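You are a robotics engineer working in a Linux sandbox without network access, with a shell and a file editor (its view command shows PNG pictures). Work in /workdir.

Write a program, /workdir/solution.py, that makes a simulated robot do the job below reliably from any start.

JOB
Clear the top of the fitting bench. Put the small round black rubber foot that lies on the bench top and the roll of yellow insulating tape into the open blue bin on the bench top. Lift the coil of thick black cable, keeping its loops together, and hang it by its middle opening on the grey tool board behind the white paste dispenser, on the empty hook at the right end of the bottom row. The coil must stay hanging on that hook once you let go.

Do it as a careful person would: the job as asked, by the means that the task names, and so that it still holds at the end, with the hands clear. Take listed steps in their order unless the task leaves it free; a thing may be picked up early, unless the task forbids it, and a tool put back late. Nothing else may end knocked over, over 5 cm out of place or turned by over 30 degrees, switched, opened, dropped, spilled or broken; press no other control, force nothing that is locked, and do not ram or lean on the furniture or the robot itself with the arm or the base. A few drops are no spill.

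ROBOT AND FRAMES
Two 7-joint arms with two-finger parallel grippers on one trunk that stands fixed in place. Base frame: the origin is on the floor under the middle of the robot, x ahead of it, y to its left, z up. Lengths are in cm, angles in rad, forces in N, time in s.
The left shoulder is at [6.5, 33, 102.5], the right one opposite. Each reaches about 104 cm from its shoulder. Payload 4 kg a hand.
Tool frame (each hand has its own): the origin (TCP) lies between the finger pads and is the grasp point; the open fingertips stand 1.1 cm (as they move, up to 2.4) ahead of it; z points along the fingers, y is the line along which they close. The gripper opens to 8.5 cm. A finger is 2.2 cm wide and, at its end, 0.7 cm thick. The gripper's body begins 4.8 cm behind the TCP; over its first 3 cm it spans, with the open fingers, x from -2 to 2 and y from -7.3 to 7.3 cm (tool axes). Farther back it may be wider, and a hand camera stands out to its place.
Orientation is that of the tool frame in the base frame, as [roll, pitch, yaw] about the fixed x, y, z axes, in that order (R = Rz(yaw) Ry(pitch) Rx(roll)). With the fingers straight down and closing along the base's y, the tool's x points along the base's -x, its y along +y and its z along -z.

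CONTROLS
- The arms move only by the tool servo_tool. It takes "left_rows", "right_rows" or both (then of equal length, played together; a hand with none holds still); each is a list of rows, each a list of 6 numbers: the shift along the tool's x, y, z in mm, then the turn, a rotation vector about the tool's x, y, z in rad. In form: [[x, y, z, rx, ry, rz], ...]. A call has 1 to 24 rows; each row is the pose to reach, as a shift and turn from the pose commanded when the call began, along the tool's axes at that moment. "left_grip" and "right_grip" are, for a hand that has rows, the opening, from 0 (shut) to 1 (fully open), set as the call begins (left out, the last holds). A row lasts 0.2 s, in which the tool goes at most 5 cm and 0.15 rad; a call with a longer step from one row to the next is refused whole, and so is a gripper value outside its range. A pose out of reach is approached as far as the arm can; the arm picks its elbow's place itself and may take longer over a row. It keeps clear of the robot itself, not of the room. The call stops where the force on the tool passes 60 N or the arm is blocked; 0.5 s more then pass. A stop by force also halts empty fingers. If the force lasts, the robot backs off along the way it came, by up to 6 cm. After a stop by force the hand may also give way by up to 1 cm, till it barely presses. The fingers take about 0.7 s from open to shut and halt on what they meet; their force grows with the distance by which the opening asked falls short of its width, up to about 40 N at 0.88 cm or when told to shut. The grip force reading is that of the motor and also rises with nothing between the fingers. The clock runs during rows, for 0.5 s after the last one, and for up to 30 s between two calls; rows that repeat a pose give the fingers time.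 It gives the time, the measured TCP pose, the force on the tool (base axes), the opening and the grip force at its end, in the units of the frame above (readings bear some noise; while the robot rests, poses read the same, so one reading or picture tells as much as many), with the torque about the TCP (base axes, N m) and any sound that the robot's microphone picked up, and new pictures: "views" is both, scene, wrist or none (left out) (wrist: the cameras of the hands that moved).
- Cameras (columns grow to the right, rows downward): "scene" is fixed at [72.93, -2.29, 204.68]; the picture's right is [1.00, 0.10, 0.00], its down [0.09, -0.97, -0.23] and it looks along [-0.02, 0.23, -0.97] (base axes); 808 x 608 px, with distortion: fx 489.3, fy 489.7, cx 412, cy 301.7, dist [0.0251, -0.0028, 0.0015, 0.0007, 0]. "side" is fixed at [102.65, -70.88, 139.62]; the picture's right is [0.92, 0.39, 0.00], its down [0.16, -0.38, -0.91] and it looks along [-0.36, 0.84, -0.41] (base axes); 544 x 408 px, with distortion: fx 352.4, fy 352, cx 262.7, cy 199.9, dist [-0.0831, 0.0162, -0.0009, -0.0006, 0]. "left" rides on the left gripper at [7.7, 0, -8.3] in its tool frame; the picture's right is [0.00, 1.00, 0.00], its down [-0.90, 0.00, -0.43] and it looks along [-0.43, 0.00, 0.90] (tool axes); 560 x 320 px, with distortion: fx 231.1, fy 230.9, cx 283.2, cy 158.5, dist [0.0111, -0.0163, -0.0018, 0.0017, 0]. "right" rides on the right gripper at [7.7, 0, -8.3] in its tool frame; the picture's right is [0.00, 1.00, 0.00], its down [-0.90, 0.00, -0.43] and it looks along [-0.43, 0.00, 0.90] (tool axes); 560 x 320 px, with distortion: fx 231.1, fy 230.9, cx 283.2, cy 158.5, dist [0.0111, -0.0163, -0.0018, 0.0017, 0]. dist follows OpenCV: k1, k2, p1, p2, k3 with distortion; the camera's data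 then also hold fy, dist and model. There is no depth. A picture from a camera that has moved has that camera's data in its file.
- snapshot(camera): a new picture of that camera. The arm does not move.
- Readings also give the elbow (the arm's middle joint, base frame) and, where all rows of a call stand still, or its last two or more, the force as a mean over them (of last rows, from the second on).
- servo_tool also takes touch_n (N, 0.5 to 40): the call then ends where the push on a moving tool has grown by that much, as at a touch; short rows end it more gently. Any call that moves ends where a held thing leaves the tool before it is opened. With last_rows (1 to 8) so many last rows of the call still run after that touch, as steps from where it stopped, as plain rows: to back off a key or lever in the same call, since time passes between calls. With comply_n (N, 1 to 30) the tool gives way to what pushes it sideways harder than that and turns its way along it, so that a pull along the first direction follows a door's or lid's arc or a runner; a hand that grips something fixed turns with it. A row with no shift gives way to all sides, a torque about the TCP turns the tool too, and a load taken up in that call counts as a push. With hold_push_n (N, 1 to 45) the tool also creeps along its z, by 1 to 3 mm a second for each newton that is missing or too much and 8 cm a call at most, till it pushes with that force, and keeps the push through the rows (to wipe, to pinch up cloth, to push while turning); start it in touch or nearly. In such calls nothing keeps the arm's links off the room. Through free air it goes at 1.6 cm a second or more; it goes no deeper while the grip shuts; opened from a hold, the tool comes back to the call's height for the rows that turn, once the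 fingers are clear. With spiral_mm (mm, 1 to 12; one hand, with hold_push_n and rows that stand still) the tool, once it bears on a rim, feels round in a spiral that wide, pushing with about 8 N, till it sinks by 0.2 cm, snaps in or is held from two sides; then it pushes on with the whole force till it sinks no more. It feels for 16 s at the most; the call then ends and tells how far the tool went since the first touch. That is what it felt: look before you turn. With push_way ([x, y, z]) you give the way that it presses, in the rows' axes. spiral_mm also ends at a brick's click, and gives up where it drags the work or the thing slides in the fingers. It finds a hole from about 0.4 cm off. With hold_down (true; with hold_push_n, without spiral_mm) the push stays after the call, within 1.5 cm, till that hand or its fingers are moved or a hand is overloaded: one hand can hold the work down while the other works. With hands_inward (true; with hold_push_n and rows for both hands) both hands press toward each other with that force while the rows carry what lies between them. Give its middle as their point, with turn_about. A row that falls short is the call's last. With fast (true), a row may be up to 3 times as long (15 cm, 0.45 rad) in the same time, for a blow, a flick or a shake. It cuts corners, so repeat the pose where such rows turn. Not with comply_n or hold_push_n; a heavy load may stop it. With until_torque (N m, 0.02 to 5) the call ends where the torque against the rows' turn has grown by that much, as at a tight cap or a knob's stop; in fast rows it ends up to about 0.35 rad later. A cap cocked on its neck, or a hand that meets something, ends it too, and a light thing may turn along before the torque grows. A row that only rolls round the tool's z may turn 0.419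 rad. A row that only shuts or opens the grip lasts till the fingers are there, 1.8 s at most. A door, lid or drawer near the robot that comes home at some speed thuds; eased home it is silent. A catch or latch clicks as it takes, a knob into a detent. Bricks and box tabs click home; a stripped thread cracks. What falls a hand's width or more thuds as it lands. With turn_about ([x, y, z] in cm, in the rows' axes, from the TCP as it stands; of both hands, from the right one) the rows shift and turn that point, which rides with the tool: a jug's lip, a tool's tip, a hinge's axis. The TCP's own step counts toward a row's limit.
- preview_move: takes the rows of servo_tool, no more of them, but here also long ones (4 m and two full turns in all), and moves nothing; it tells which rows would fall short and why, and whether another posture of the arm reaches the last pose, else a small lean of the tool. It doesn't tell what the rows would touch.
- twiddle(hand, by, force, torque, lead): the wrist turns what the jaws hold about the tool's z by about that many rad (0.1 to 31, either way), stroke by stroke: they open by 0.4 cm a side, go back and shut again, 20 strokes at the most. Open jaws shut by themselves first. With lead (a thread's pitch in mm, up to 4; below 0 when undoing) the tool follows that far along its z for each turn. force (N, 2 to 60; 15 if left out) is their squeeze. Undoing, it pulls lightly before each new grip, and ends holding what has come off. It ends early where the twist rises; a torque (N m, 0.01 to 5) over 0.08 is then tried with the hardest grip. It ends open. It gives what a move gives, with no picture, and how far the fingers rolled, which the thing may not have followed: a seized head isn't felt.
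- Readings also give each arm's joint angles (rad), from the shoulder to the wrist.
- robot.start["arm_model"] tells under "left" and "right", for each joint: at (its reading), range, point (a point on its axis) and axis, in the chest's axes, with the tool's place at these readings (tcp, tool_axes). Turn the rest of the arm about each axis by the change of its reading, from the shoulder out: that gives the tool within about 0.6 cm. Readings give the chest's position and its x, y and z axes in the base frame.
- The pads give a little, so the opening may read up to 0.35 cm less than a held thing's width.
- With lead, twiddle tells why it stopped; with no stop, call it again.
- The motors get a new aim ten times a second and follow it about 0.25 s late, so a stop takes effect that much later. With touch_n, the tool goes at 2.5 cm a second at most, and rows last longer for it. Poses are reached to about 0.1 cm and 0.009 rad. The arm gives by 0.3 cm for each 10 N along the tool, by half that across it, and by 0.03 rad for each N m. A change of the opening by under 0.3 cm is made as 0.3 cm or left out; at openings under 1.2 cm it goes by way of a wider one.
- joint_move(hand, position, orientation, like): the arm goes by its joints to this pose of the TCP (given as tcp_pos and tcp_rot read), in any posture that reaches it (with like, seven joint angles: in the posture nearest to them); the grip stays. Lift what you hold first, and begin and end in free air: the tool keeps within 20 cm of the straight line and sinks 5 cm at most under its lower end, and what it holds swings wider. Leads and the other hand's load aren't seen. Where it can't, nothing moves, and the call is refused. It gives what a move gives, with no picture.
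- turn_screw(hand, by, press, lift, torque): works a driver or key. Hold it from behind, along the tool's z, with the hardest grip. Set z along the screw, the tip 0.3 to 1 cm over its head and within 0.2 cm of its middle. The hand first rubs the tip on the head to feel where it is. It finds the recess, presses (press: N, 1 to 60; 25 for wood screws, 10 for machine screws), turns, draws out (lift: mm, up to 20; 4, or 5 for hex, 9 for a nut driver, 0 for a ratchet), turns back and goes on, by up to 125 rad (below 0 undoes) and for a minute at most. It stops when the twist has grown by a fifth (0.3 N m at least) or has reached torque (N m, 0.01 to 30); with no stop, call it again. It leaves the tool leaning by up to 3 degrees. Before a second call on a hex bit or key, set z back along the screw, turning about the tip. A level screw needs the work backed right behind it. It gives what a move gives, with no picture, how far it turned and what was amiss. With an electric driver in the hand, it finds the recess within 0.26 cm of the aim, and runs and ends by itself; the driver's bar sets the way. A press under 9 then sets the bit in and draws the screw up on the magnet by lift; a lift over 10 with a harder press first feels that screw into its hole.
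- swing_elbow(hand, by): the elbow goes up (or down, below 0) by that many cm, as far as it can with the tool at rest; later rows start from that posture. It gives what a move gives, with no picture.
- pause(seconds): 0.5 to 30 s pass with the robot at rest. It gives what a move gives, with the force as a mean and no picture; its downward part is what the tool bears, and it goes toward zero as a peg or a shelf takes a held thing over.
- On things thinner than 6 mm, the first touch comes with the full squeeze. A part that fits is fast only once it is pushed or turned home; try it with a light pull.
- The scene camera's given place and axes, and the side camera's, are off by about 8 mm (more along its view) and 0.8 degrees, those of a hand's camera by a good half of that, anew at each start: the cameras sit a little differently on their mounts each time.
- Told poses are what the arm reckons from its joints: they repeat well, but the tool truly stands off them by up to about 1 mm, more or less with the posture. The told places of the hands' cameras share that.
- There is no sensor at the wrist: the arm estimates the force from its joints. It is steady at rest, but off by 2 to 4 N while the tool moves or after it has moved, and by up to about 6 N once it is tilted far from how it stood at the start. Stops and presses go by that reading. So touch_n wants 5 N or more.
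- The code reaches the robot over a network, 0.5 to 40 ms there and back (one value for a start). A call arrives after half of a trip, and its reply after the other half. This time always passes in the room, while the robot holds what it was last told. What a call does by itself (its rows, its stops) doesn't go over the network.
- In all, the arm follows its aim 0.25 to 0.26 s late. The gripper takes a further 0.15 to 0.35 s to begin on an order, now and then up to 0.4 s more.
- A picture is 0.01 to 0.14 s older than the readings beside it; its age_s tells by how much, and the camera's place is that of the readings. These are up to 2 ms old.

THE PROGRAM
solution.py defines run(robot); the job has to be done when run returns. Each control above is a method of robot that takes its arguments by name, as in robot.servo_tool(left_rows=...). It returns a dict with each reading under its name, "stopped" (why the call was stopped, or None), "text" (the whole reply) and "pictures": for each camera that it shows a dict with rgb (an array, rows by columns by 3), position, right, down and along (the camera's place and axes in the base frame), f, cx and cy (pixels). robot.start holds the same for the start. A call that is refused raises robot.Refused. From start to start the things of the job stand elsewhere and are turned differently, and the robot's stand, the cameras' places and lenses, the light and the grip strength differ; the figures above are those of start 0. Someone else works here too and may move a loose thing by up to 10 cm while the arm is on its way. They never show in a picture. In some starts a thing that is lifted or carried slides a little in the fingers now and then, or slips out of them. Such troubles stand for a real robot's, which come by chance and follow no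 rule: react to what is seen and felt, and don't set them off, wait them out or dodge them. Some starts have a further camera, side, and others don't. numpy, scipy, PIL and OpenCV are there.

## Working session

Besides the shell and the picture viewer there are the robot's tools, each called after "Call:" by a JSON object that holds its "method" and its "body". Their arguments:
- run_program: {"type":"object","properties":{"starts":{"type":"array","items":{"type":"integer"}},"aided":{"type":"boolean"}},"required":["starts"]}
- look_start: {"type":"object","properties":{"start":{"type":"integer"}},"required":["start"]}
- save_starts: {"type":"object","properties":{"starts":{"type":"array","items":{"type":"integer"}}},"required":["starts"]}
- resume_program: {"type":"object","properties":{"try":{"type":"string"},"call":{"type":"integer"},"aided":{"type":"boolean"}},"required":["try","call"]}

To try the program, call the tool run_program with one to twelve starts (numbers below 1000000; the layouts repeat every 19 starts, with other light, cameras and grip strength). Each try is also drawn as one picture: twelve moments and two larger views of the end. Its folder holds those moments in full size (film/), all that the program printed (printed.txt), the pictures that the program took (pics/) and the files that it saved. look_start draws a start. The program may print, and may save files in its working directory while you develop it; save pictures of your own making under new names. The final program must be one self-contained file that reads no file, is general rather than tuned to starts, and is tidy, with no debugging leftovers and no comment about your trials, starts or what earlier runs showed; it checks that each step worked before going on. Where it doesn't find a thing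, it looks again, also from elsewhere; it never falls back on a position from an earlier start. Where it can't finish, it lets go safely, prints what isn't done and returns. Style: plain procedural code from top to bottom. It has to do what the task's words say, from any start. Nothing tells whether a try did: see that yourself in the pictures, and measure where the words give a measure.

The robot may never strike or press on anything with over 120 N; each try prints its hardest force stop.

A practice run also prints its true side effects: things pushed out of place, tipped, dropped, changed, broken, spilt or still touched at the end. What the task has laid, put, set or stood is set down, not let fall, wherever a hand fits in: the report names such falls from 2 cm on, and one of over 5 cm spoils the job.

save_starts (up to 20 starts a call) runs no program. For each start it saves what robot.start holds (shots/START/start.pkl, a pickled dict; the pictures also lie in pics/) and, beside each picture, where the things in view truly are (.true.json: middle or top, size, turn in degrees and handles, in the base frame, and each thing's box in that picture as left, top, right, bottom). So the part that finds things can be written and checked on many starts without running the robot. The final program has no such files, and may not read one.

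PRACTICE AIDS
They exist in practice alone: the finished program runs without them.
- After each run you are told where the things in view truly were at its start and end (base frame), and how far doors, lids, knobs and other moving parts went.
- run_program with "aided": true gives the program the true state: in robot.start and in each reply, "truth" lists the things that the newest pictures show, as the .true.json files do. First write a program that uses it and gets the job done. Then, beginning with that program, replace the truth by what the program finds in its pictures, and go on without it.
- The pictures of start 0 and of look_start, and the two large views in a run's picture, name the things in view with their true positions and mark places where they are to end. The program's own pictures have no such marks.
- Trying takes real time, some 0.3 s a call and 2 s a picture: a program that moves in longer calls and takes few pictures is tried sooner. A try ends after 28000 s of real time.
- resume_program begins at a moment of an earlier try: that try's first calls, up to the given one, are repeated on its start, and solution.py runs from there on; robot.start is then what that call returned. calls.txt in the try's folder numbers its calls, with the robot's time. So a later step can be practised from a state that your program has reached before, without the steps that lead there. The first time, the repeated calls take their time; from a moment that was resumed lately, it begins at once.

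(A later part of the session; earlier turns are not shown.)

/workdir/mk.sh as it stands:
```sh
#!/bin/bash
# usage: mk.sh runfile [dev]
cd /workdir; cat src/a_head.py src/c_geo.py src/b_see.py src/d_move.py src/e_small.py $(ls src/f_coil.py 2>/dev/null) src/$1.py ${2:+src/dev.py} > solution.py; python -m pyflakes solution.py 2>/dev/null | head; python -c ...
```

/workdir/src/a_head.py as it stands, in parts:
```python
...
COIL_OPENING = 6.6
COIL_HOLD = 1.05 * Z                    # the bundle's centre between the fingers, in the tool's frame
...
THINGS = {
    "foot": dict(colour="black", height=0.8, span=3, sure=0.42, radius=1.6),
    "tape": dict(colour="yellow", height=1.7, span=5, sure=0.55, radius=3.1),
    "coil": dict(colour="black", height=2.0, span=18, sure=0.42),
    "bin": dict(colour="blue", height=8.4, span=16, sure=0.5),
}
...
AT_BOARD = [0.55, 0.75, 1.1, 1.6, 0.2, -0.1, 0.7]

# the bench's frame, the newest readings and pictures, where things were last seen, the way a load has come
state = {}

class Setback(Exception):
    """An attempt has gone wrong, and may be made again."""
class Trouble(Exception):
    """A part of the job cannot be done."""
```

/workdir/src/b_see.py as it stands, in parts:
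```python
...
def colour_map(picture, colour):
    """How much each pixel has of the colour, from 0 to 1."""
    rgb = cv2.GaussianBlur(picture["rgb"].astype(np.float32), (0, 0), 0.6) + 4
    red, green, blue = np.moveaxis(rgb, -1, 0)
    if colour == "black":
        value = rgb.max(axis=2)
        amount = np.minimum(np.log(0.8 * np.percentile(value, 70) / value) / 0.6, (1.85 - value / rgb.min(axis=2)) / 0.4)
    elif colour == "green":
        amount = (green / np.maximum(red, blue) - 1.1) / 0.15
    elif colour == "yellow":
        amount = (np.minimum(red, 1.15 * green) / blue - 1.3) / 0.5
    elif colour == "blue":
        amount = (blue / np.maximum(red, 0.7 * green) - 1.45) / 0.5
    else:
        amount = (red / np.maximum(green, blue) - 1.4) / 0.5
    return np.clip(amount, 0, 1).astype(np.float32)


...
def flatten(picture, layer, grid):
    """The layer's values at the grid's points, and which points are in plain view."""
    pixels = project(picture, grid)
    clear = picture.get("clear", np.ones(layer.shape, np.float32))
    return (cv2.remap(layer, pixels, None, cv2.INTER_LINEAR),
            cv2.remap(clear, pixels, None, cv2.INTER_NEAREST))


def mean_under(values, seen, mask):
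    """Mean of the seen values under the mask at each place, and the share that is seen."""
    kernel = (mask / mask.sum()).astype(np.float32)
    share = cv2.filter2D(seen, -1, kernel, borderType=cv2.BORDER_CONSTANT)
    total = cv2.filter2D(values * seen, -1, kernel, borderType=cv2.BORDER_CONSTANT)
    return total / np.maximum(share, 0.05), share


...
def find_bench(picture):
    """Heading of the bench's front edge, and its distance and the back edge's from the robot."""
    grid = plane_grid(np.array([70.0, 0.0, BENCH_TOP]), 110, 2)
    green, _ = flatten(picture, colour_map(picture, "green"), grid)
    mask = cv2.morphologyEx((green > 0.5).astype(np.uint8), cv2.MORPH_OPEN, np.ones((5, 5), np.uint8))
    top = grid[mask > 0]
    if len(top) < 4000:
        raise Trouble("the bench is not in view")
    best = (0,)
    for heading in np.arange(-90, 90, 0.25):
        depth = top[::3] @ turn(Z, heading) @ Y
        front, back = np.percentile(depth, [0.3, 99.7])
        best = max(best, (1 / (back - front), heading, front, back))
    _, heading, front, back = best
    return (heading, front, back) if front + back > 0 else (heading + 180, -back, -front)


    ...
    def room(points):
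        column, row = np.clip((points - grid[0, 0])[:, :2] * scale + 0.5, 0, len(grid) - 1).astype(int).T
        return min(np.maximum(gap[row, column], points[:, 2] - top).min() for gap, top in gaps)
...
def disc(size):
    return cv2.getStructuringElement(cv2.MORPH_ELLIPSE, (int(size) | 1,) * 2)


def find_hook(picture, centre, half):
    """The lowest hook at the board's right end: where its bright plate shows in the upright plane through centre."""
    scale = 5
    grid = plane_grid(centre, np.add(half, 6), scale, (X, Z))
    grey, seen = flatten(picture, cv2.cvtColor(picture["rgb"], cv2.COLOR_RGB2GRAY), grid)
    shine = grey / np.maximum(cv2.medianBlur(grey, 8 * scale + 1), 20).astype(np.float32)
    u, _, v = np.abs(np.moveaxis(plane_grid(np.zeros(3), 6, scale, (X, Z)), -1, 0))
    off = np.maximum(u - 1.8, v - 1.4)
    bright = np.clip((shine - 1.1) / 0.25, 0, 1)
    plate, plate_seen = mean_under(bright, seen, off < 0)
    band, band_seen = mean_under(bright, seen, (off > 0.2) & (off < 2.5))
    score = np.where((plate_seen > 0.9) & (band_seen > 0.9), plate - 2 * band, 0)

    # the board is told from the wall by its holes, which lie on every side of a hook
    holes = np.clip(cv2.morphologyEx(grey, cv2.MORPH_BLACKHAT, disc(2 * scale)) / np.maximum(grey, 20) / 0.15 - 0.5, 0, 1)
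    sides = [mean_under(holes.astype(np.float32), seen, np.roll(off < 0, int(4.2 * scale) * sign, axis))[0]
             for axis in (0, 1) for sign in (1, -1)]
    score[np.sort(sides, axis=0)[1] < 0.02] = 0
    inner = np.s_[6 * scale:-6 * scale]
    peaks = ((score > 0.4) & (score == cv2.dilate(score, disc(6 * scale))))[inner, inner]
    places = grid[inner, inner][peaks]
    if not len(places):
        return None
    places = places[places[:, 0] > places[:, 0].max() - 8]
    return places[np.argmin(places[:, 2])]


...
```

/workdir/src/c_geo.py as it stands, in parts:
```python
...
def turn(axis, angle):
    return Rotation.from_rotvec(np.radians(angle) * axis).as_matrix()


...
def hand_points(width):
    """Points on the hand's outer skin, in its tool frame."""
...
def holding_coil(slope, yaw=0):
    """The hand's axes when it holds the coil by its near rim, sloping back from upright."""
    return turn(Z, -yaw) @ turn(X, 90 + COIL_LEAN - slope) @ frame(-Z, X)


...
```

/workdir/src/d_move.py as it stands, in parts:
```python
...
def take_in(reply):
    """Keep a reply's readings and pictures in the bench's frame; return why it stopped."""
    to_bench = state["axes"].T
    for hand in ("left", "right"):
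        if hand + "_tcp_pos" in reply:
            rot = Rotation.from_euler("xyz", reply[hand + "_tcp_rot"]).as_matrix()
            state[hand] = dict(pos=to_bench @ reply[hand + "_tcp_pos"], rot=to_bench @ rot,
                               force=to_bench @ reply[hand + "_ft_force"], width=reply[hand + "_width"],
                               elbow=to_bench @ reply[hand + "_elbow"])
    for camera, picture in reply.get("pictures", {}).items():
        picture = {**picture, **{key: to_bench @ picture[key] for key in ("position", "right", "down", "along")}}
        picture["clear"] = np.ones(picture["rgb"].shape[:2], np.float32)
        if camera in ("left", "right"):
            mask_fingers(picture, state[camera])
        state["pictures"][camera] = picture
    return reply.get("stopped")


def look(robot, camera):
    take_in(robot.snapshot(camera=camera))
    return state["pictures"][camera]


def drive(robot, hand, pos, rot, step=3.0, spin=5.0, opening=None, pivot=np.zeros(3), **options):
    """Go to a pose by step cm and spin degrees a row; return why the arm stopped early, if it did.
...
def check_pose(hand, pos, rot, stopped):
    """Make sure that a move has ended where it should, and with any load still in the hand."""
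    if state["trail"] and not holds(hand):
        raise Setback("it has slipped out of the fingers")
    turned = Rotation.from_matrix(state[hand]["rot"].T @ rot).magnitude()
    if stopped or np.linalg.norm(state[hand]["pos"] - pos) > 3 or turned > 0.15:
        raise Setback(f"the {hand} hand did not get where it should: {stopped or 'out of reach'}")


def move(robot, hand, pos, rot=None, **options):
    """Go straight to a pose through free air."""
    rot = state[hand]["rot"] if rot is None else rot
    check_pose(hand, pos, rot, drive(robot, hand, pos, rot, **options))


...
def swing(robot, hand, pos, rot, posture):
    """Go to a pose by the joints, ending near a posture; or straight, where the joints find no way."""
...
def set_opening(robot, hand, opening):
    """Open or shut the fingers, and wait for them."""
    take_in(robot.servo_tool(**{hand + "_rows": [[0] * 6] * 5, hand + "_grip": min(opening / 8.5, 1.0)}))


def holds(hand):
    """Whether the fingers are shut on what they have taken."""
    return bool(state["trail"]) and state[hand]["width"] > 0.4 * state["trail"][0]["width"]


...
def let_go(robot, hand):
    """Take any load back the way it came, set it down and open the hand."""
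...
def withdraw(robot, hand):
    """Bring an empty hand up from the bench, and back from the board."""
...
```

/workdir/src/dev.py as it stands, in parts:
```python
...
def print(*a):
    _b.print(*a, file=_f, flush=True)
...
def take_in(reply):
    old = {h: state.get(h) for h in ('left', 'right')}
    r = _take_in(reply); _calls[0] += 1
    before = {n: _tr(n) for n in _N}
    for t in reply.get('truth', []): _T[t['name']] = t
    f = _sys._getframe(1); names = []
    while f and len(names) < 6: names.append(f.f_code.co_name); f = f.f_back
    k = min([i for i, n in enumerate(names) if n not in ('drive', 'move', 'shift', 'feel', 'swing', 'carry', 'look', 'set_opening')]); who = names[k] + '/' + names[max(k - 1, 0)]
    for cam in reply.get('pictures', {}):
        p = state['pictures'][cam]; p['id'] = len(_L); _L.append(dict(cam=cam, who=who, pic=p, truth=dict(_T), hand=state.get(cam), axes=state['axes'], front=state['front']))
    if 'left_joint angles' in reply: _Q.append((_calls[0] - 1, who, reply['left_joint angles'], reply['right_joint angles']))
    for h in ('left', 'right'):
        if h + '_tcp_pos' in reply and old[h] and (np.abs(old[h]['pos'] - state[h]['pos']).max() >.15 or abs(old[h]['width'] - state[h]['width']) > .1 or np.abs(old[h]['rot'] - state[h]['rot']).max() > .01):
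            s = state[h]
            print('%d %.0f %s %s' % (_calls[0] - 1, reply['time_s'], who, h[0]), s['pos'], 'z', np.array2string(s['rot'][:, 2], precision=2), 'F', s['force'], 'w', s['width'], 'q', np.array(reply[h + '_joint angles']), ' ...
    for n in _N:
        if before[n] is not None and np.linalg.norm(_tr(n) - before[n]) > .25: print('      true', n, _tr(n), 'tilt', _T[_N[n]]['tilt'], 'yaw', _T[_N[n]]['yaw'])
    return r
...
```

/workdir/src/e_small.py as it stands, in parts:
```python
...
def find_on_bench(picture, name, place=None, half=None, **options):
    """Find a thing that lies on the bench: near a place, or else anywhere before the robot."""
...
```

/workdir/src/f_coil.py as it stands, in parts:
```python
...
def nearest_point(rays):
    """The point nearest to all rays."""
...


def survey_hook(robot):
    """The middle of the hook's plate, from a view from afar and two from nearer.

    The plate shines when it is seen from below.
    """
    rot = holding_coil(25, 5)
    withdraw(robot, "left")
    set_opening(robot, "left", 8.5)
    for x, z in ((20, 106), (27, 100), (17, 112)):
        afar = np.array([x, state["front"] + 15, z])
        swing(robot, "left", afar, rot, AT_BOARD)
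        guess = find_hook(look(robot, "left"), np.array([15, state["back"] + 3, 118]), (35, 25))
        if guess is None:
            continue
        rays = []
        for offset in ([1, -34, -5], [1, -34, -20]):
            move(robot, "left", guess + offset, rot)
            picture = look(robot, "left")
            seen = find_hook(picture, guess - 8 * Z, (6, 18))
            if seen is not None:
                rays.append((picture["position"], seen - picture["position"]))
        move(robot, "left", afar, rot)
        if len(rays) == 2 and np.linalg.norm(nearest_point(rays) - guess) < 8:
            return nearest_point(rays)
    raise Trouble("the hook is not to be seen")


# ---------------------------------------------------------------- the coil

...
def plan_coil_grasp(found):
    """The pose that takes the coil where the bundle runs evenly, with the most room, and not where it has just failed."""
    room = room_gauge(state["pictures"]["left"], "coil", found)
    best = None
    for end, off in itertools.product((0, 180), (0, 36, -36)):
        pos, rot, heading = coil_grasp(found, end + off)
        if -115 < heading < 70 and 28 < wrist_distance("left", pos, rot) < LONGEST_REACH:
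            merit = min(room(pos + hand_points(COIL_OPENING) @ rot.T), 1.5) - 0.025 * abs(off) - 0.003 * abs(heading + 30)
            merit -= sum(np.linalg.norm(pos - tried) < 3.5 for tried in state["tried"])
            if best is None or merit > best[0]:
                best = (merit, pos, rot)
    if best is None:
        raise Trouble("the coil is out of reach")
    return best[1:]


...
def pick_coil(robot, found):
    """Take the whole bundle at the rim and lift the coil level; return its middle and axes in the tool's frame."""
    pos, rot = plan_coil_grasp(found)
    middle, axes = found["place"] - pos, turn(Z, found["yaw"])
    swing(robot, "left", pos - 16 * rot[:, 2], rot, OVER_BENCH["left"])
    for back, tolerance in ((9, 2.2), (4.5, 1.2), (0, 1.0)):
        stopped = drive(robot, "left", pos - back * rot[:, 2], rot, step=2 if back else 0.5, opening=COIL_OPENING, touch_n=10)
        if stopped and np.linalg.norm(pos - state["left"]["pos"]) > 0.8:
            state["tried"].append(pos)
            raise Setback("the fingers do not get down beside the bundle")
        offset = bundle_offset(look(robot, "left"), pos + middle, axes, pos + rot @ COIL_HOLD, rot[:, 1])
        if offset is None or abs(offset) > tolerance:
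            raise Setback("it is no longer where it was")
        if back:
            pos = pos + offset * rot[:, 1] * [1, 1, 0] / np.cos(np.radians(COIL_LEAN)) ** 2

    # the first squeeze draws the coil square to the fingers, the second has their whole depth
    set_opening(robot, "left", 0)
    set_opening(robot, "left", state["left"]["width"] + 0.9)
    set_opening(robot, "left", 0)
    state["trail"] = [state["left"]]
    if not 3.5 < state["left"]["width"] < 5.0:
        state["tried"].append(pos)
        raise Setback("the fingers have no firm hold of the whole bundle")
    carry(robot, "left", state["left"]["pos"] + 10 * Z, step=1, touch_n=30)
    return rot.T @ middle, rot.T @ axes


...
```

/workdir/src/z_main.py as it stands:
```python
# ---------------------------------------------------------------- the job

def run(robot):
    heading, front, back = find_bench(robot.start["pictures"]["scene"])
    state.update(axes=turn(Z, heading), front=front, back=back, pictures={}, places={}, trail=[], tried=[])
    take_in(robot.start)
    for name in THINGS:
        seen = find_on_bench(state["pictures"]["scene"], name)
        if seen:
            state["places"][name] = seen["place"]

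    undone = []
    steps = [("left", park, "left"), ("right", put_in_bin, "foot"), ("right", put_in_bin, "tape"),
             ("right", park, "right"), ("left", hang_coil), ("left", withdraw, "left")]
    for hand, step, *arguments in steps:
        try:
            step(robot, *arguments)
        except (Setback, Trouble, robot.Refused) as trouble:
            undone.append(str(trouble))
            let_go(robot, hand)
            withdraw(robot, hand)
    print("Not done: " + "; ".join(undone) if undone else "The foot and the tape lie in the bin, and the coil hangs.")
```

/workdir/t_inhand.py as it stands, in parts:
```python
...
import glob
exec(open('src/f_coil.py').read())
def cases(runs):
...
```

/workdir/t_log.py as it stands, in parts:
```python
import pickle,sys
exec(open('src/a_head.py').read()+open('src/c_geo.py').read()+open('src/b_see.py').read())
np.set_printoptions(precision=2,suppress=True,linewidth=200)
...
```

```bash
cd /workdir; cp -r src src_027; python - <<'E'
import re
def sub(fn, a, b):
    s = open(fn).read(); assert s.count(a) == 1, (fn, a, s.count(a)); open(fn, 'w').write(s.replace(a, b))
# debug prints out
s = open('src/f_coil.py').read()
s = ''.join(l for l in s.splitlines(True) if not l.lstrip().startswith('print("   '))
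open('src/f_coil.py', 'w').write(s)
sub('src/d_move.py', '''width=reply[hand + "_width"],
                               elbow=to_bench @ reply[hand + "_elbow"])''', 'width=reply[hand + "_width"])')
sub('src/dev.py', "s['elbow'][2]", "reply[h + '_elbow'][2]")
sub('src/b_see.py', '''    clear = picture.get("clear", np.ones(layer.shape, np.float32))
''', '')
sub('src/b_see.py', 'cv2.remap(clear, pixels', 'cv2.remap(picture["clear"], pixels')
sub('src/b_see.py', '''        amount = np.minimum(np.log(0.8 * np.percentile(value, 70) / value) / 0.6, (1.85 - value / rgb.min(axis=2)) / 0.4)
''', '''        dark = np.log(0.8 * np.percentile(value, 70) / value) / 0.6
        amount = np.minimum(dark, (1.85 - value / rgb.min(axis=2)) / 0.4)
''')
sub('src/b_see.py', '''    holes = np.clip(cv2.morphologyEx(grey, cv2.MORPH_BLACKHAT, disc(2 * scale)) / np.maximum(grey, 20) / 0.15 - 0.5, 0, 1)
    sides = [mean_under(holes.astype(np.float32), seen, np.roll(off < 0, int(4.2 * scale) * sign, axis))[0]
''', '''    dents = cv2.morphologyEx(grey, cv2.MORPH_BLACKHAT, disc(2 * scale)) / np.maximum(grey, 20)
    holes = np.clip(dents / 0.15 - 0.5, 0, 1).astype(np.float32)
    sides = [mean_under(holes, seen, np.roll(off < 0, int(4.2 * scale) * sign, axis))[0]
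''')
sub('src/b_see.py', '''    """Heading of the bench's front edge, and its distance and the back edge's from the robot."""''',
 '''    """Heading of the bench's front edge, and its distance and the back edge's from the robot; or None."""''')
sub('src/b_see.py', '''        raise Trouble("the bench is not in view")''', '''        return None''')
sub('src/d_move.py', '''    if state["trail"] and not holds(hand):
        raise Setback("it has slipped out of the fingers")''', '''    if state["trail"] and (not holds(hand) or "left the tool" in (stopped or "")):
        raise Setback("it has slipped out of the fingers")''')
E
awk 'length > 120 {print FILENAME": "FNR": "length}' src/[a-f]_*.py src/z_main.py; grep -n "left the tool" -r runs/*/trace.txt | cut -c1-60,150-260 | tail -20
```

```text
src/f_coil.py: 47: 122
src/f_coil.py: 53: 122
src/f_coil.py: 78: 126
runs/024_start7/trace.txt:290:207 374 hook_coil/carry l [ 6.0.9 -0.4] Ez 144 stopped in row 3 (left hand): the held thing left the tool; the commanded p
runs/024_start7/trace.txt:292:coil: the left hand did not geded pose is now the measured one
runs/024_start7/trace.txt:322:228 424 let_go/drive l [ 16.3  -0.1] Ez 142 stopped in row 13 (left hand): the held thing left the tool; the commanded 
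runs/024_start7/trace.txt:348:249 475 hook_coil/carry l [ 11 0.4] Ez 139 stopped (left hand): the held thing left the tool; the commanded pose is no
runs/024_start7/trace.txt:350:coil: the left hand did not geis now the measured one
runs/024_start7/trace.txt:371:267 518 hook_coil/carry l [16. 1.  -0.1] Ez 142 stopped in row 17 (left hand): the held thing left the tool; the commanded 
runs/024_start7/trace.txt:373:coil: the left hand did not gended pose is now the measured one
runs/025_start10/trace.txt:42:37 98 run/carry l [ 7.8 62.7 8topped in row 5 (left hand): the held thing left the tool; the commanded p
runs/025_start10/trace.txt:44:M off 12 the left hand did notmanded pose is now the measured one
runs/026_start10/trace.txt:77:62 156 run/carry l [11.6 53.7 Ez 139 stopped in row 5 (left hand): the held thing left the tool; the commanded p
runs/026_start10/trace.txt:79:M -12 opped in row 5 (left han
runs/026_start10/trace.txt:158:124 290 run/carry l [11.6 54.3] Ez 137 stopped in row 5 (left hand): the held thing left the tool; the commanded p
runs/026_start10/trace.txt:160:M 18 opped in row 5 (left han
runs/026_start10/trace.txt:371:291 665 run/carry l [12.7 51.] Ez 139 stopped in row 5 (left hand): the held thing left the tool; the commanded p
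runs/026_start10/trace.txt:373:M 186 opped in row 5 (left ha
runs/026_start10/trace.txt:391:307 701 run/set_opening l [14.9 -0.4] Ez 132 stopped in row 4 (left hand): the held thing left the tool; the commanded p
runs/027_start26/trace.txt:129:87 168 pick_coil/carry l [ 7. 0.8 -0.6] Ez 142 stopped in row 9 (left hand): the held thing left the tool; the commanded p
runs/027_start26/trace.txt:149:103 198 pick_coil/carry l [ 7 0.7 -0.6] Ez 141 stopped in row 4 (left hand): the held thing left the tool; the commanded p
runs/027_start7/trace.txt:115:76 157 hook_coil/carry l [ 14.1.  -0.1] Ez 143 stopped in row 5 (left hand): the held thing left the tool; the commanded p
runs/027_start7/trace.txt:117:coil: the left hand did not geded pose is now the measured one
```

```bash
cd /workdir; python - <<'E'
def sub(fn, a, b):
    s = open(fn).read(); assert s.count(a) == 1, (fn, a, s.count(a)); open(fn, 'w').write(s.replace(a, b))
f = 'src/f_coil.py'
sub(f, '''"""The pose that takes the coil where the bundle runs evenly, with the most room, and not where it has just failed."""''',
 '''"""The pose that takes the coil where the bundle runs evenly and has room, and not where a grasp has failed."""''')
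sub(f, '''            merit = min(room(pos + hand_points(COIL_OPENING) @ rot.T), 1.5) - 0.025 * abs(off) - 0.003 * abs(heading + 30)
            merit -= sum(''', '''            merit = min(room(pos + hand_points(COIL_OPENING) @ rot.T), 1.5)
            merit -= 0.025 * abs(off) + 0.003 * abs(heading + 30)
            merit -= sum(''')
sub(f, '''        stopped = drive(robot, "left", pos - back * rot[:, 2], rot, step=2 if back else 0.5, opening=COIL_OPENING, touch_n=10)
''', '''        stopped = drive(robot, "left", pos - back * rot[:, 2], rot, step=2 if back else 0.5,
                        opening=COIL_OPENING, touch_n=10)
''')
s = open(f).read()
a = s.index('def survey_hook'); b = s.index('# ---------------------------------------------------------------- the coil')
s = s[:a] + '''def sight_hook(robot, afar):
    """The middle of the hook's plate, from a view from afar and two from nearer; or None.

    The plate shines when it is seen from below.
    """
    rot = holding_coil(25, 5)
    swing(robot, "left", afar, rot, AT_BOARD)
    guess = find_hook(look(robot, "left"), np.array([15, state["back"] + 3, 118]), (35, 25))
    if guess is None:
        return None
    rays = []
    for offset in ([1, -34, -5], [1, -34, -20]):
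        move(robot, "left", guess + offset, rot)
        picture = look(robot, "left")
        seen = find_hook(picture, guess - 8 * Z, (6, 18))
        if seen is not None:
            rays.append((picture["position"], seen - picture["position"]))
    move(robot, "left", afar, rot)
    return nearest_point(rays) if len(rays) == 2 and np.linalg.norm(nearest_point(rays) - guess) < 8 else None


def survey_hook(robot):
    """Look for the hook from one place after another."""
    set_opening(robot, "left", 8.5)
    for x, z in ((20, 106), (27, 100), (17, 112)):
        withdraw(robot, "left")
        try:
            hook = sight_hook(robot, np.array([x, state["front"] + 15, z]))
            if hook is not None:
                return hook
        except Setback as setback:
            print(f"hook: {setback}")
    raise Trouble("the hook is not to be seen")


''' + s[b:]
open(f, 'w').write(s)

open('src/z_main.py', 'w').write('''# ---------------------------------------------------------------- the job

def set_frame(robot):
    """Find the bench's frame in a fixed camera's picture; tell whether it was found."""
    state.update(axes=np.eye(3), pictures={}, places={}, trail=[], tried=[])
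    take_in(robot.start)
    for camera in ("scene", "scene", "side", "scene"):
        bench = find_bench(look(robot, camera)) if camera in state["pictures"] else None
        if bench:
            state.update(axes=turn(Z, bench[0]), front=bench[1], back=bench[2])
            take_in(robot.start)
            return True
    return False


def run(robot):
    if not set_frame(robot):
        print("Not done: the bench is not in view, and nothing has been moved.")
        return
    for name in THINGS:
        seen = find_on_bench(state["pictures"]["scene"], name)
        if seen:
            state["places"][name] = seen["place"]

    undone = []
    steps = [("left", park, "left"), ("right", put_in_bin, "foot"), ("right", put_in_bin, "tape"),
             ("right", park, "right"), ("left", hang_coil), ("left", withdraw, "left")]
    for hand, step, *arguments in steps:
        try:
            step(robot, *arguments)
        except (Setback, Trouble, robot.Refused) as trouble:
            undone.append(str(trouble))
            let_go(robot, hand)
            withdraw(robot, hand)
    print("Not done: " + "; ".join(undone) if undone else "The foot and the tape lie in the bin, and the coil hangs.")
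''')
sub('src/a_head.py', '''# the bench's frame, the newest readings and pictures, where things were last seen, the way a load has come
''', '''# axes, front, back: the bench's frame and edges; left, right, pictures: the newest readings and pictures;
# places: where things were last seen; trail: the way a load has come; tried: where grasps of the coil have failed
''')
s = open('src/dev.py').read()
s += '''
_cih = coil_in_hand
def coil_in_hand(robot, middle, axes):
    r = _cih(robot, middle, axes); print('   inhand far', r[0], 'roll %.1f' % r[1]); return r
_sc = seat_coil
def seat_coil(robot, hook):
    _sc(robot, hook); print('   seat', state['left']['pos'] - hook)
_pc = pick_coil
def pick_coil(robot, found):
    r = _pc(robot, found); a = np.degrees(np.arctan2(*(r[1].T @ (COIL_HOLD - r[0]))[1::-1]))
    print('grip at %.0f w %.2f' % (a, state['trail'][0]['width'])); return r
'''
open('src/dev.py', 'w').write(s)
E
./mk.sh z_main dev; rm -f trace.txt; awk 'length > 120 {print FILENAME": "FNR": "length}' src/[a-f]_*.py src/z_main.py; cat runs/027_start7/printed.txt; grep -c . runs/027_start7/calls.txt; head -5 runs/027_start7/calls.txt | cut -c1-200
```

```text
coil: the left hand did not get where it should: stopped in row 5 (left hand): the held thing left the tool; the commanded pose is now the measured one
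   seat [ 0.  -7.9  2.9]
The foot and the tape lie in the bin, and the coil hangs.
END coil [ 15.1 116.7 110.2] 76
119
1 11.8 s joint_move
2 21.4 s joint_move
3 21.4 s snapshot
4 24.2 s joint_move
5 24.2 s snapshot
```

```bash
cd /workdir; sed -i 's/for camera in ("scene", "scene", "side", "scene"):/for camera in ("scene", "side", "scene"):/' src/z_main.py; ./mk.sh z_main dev; rm -f trace.txt
```

```text
(no output)
```

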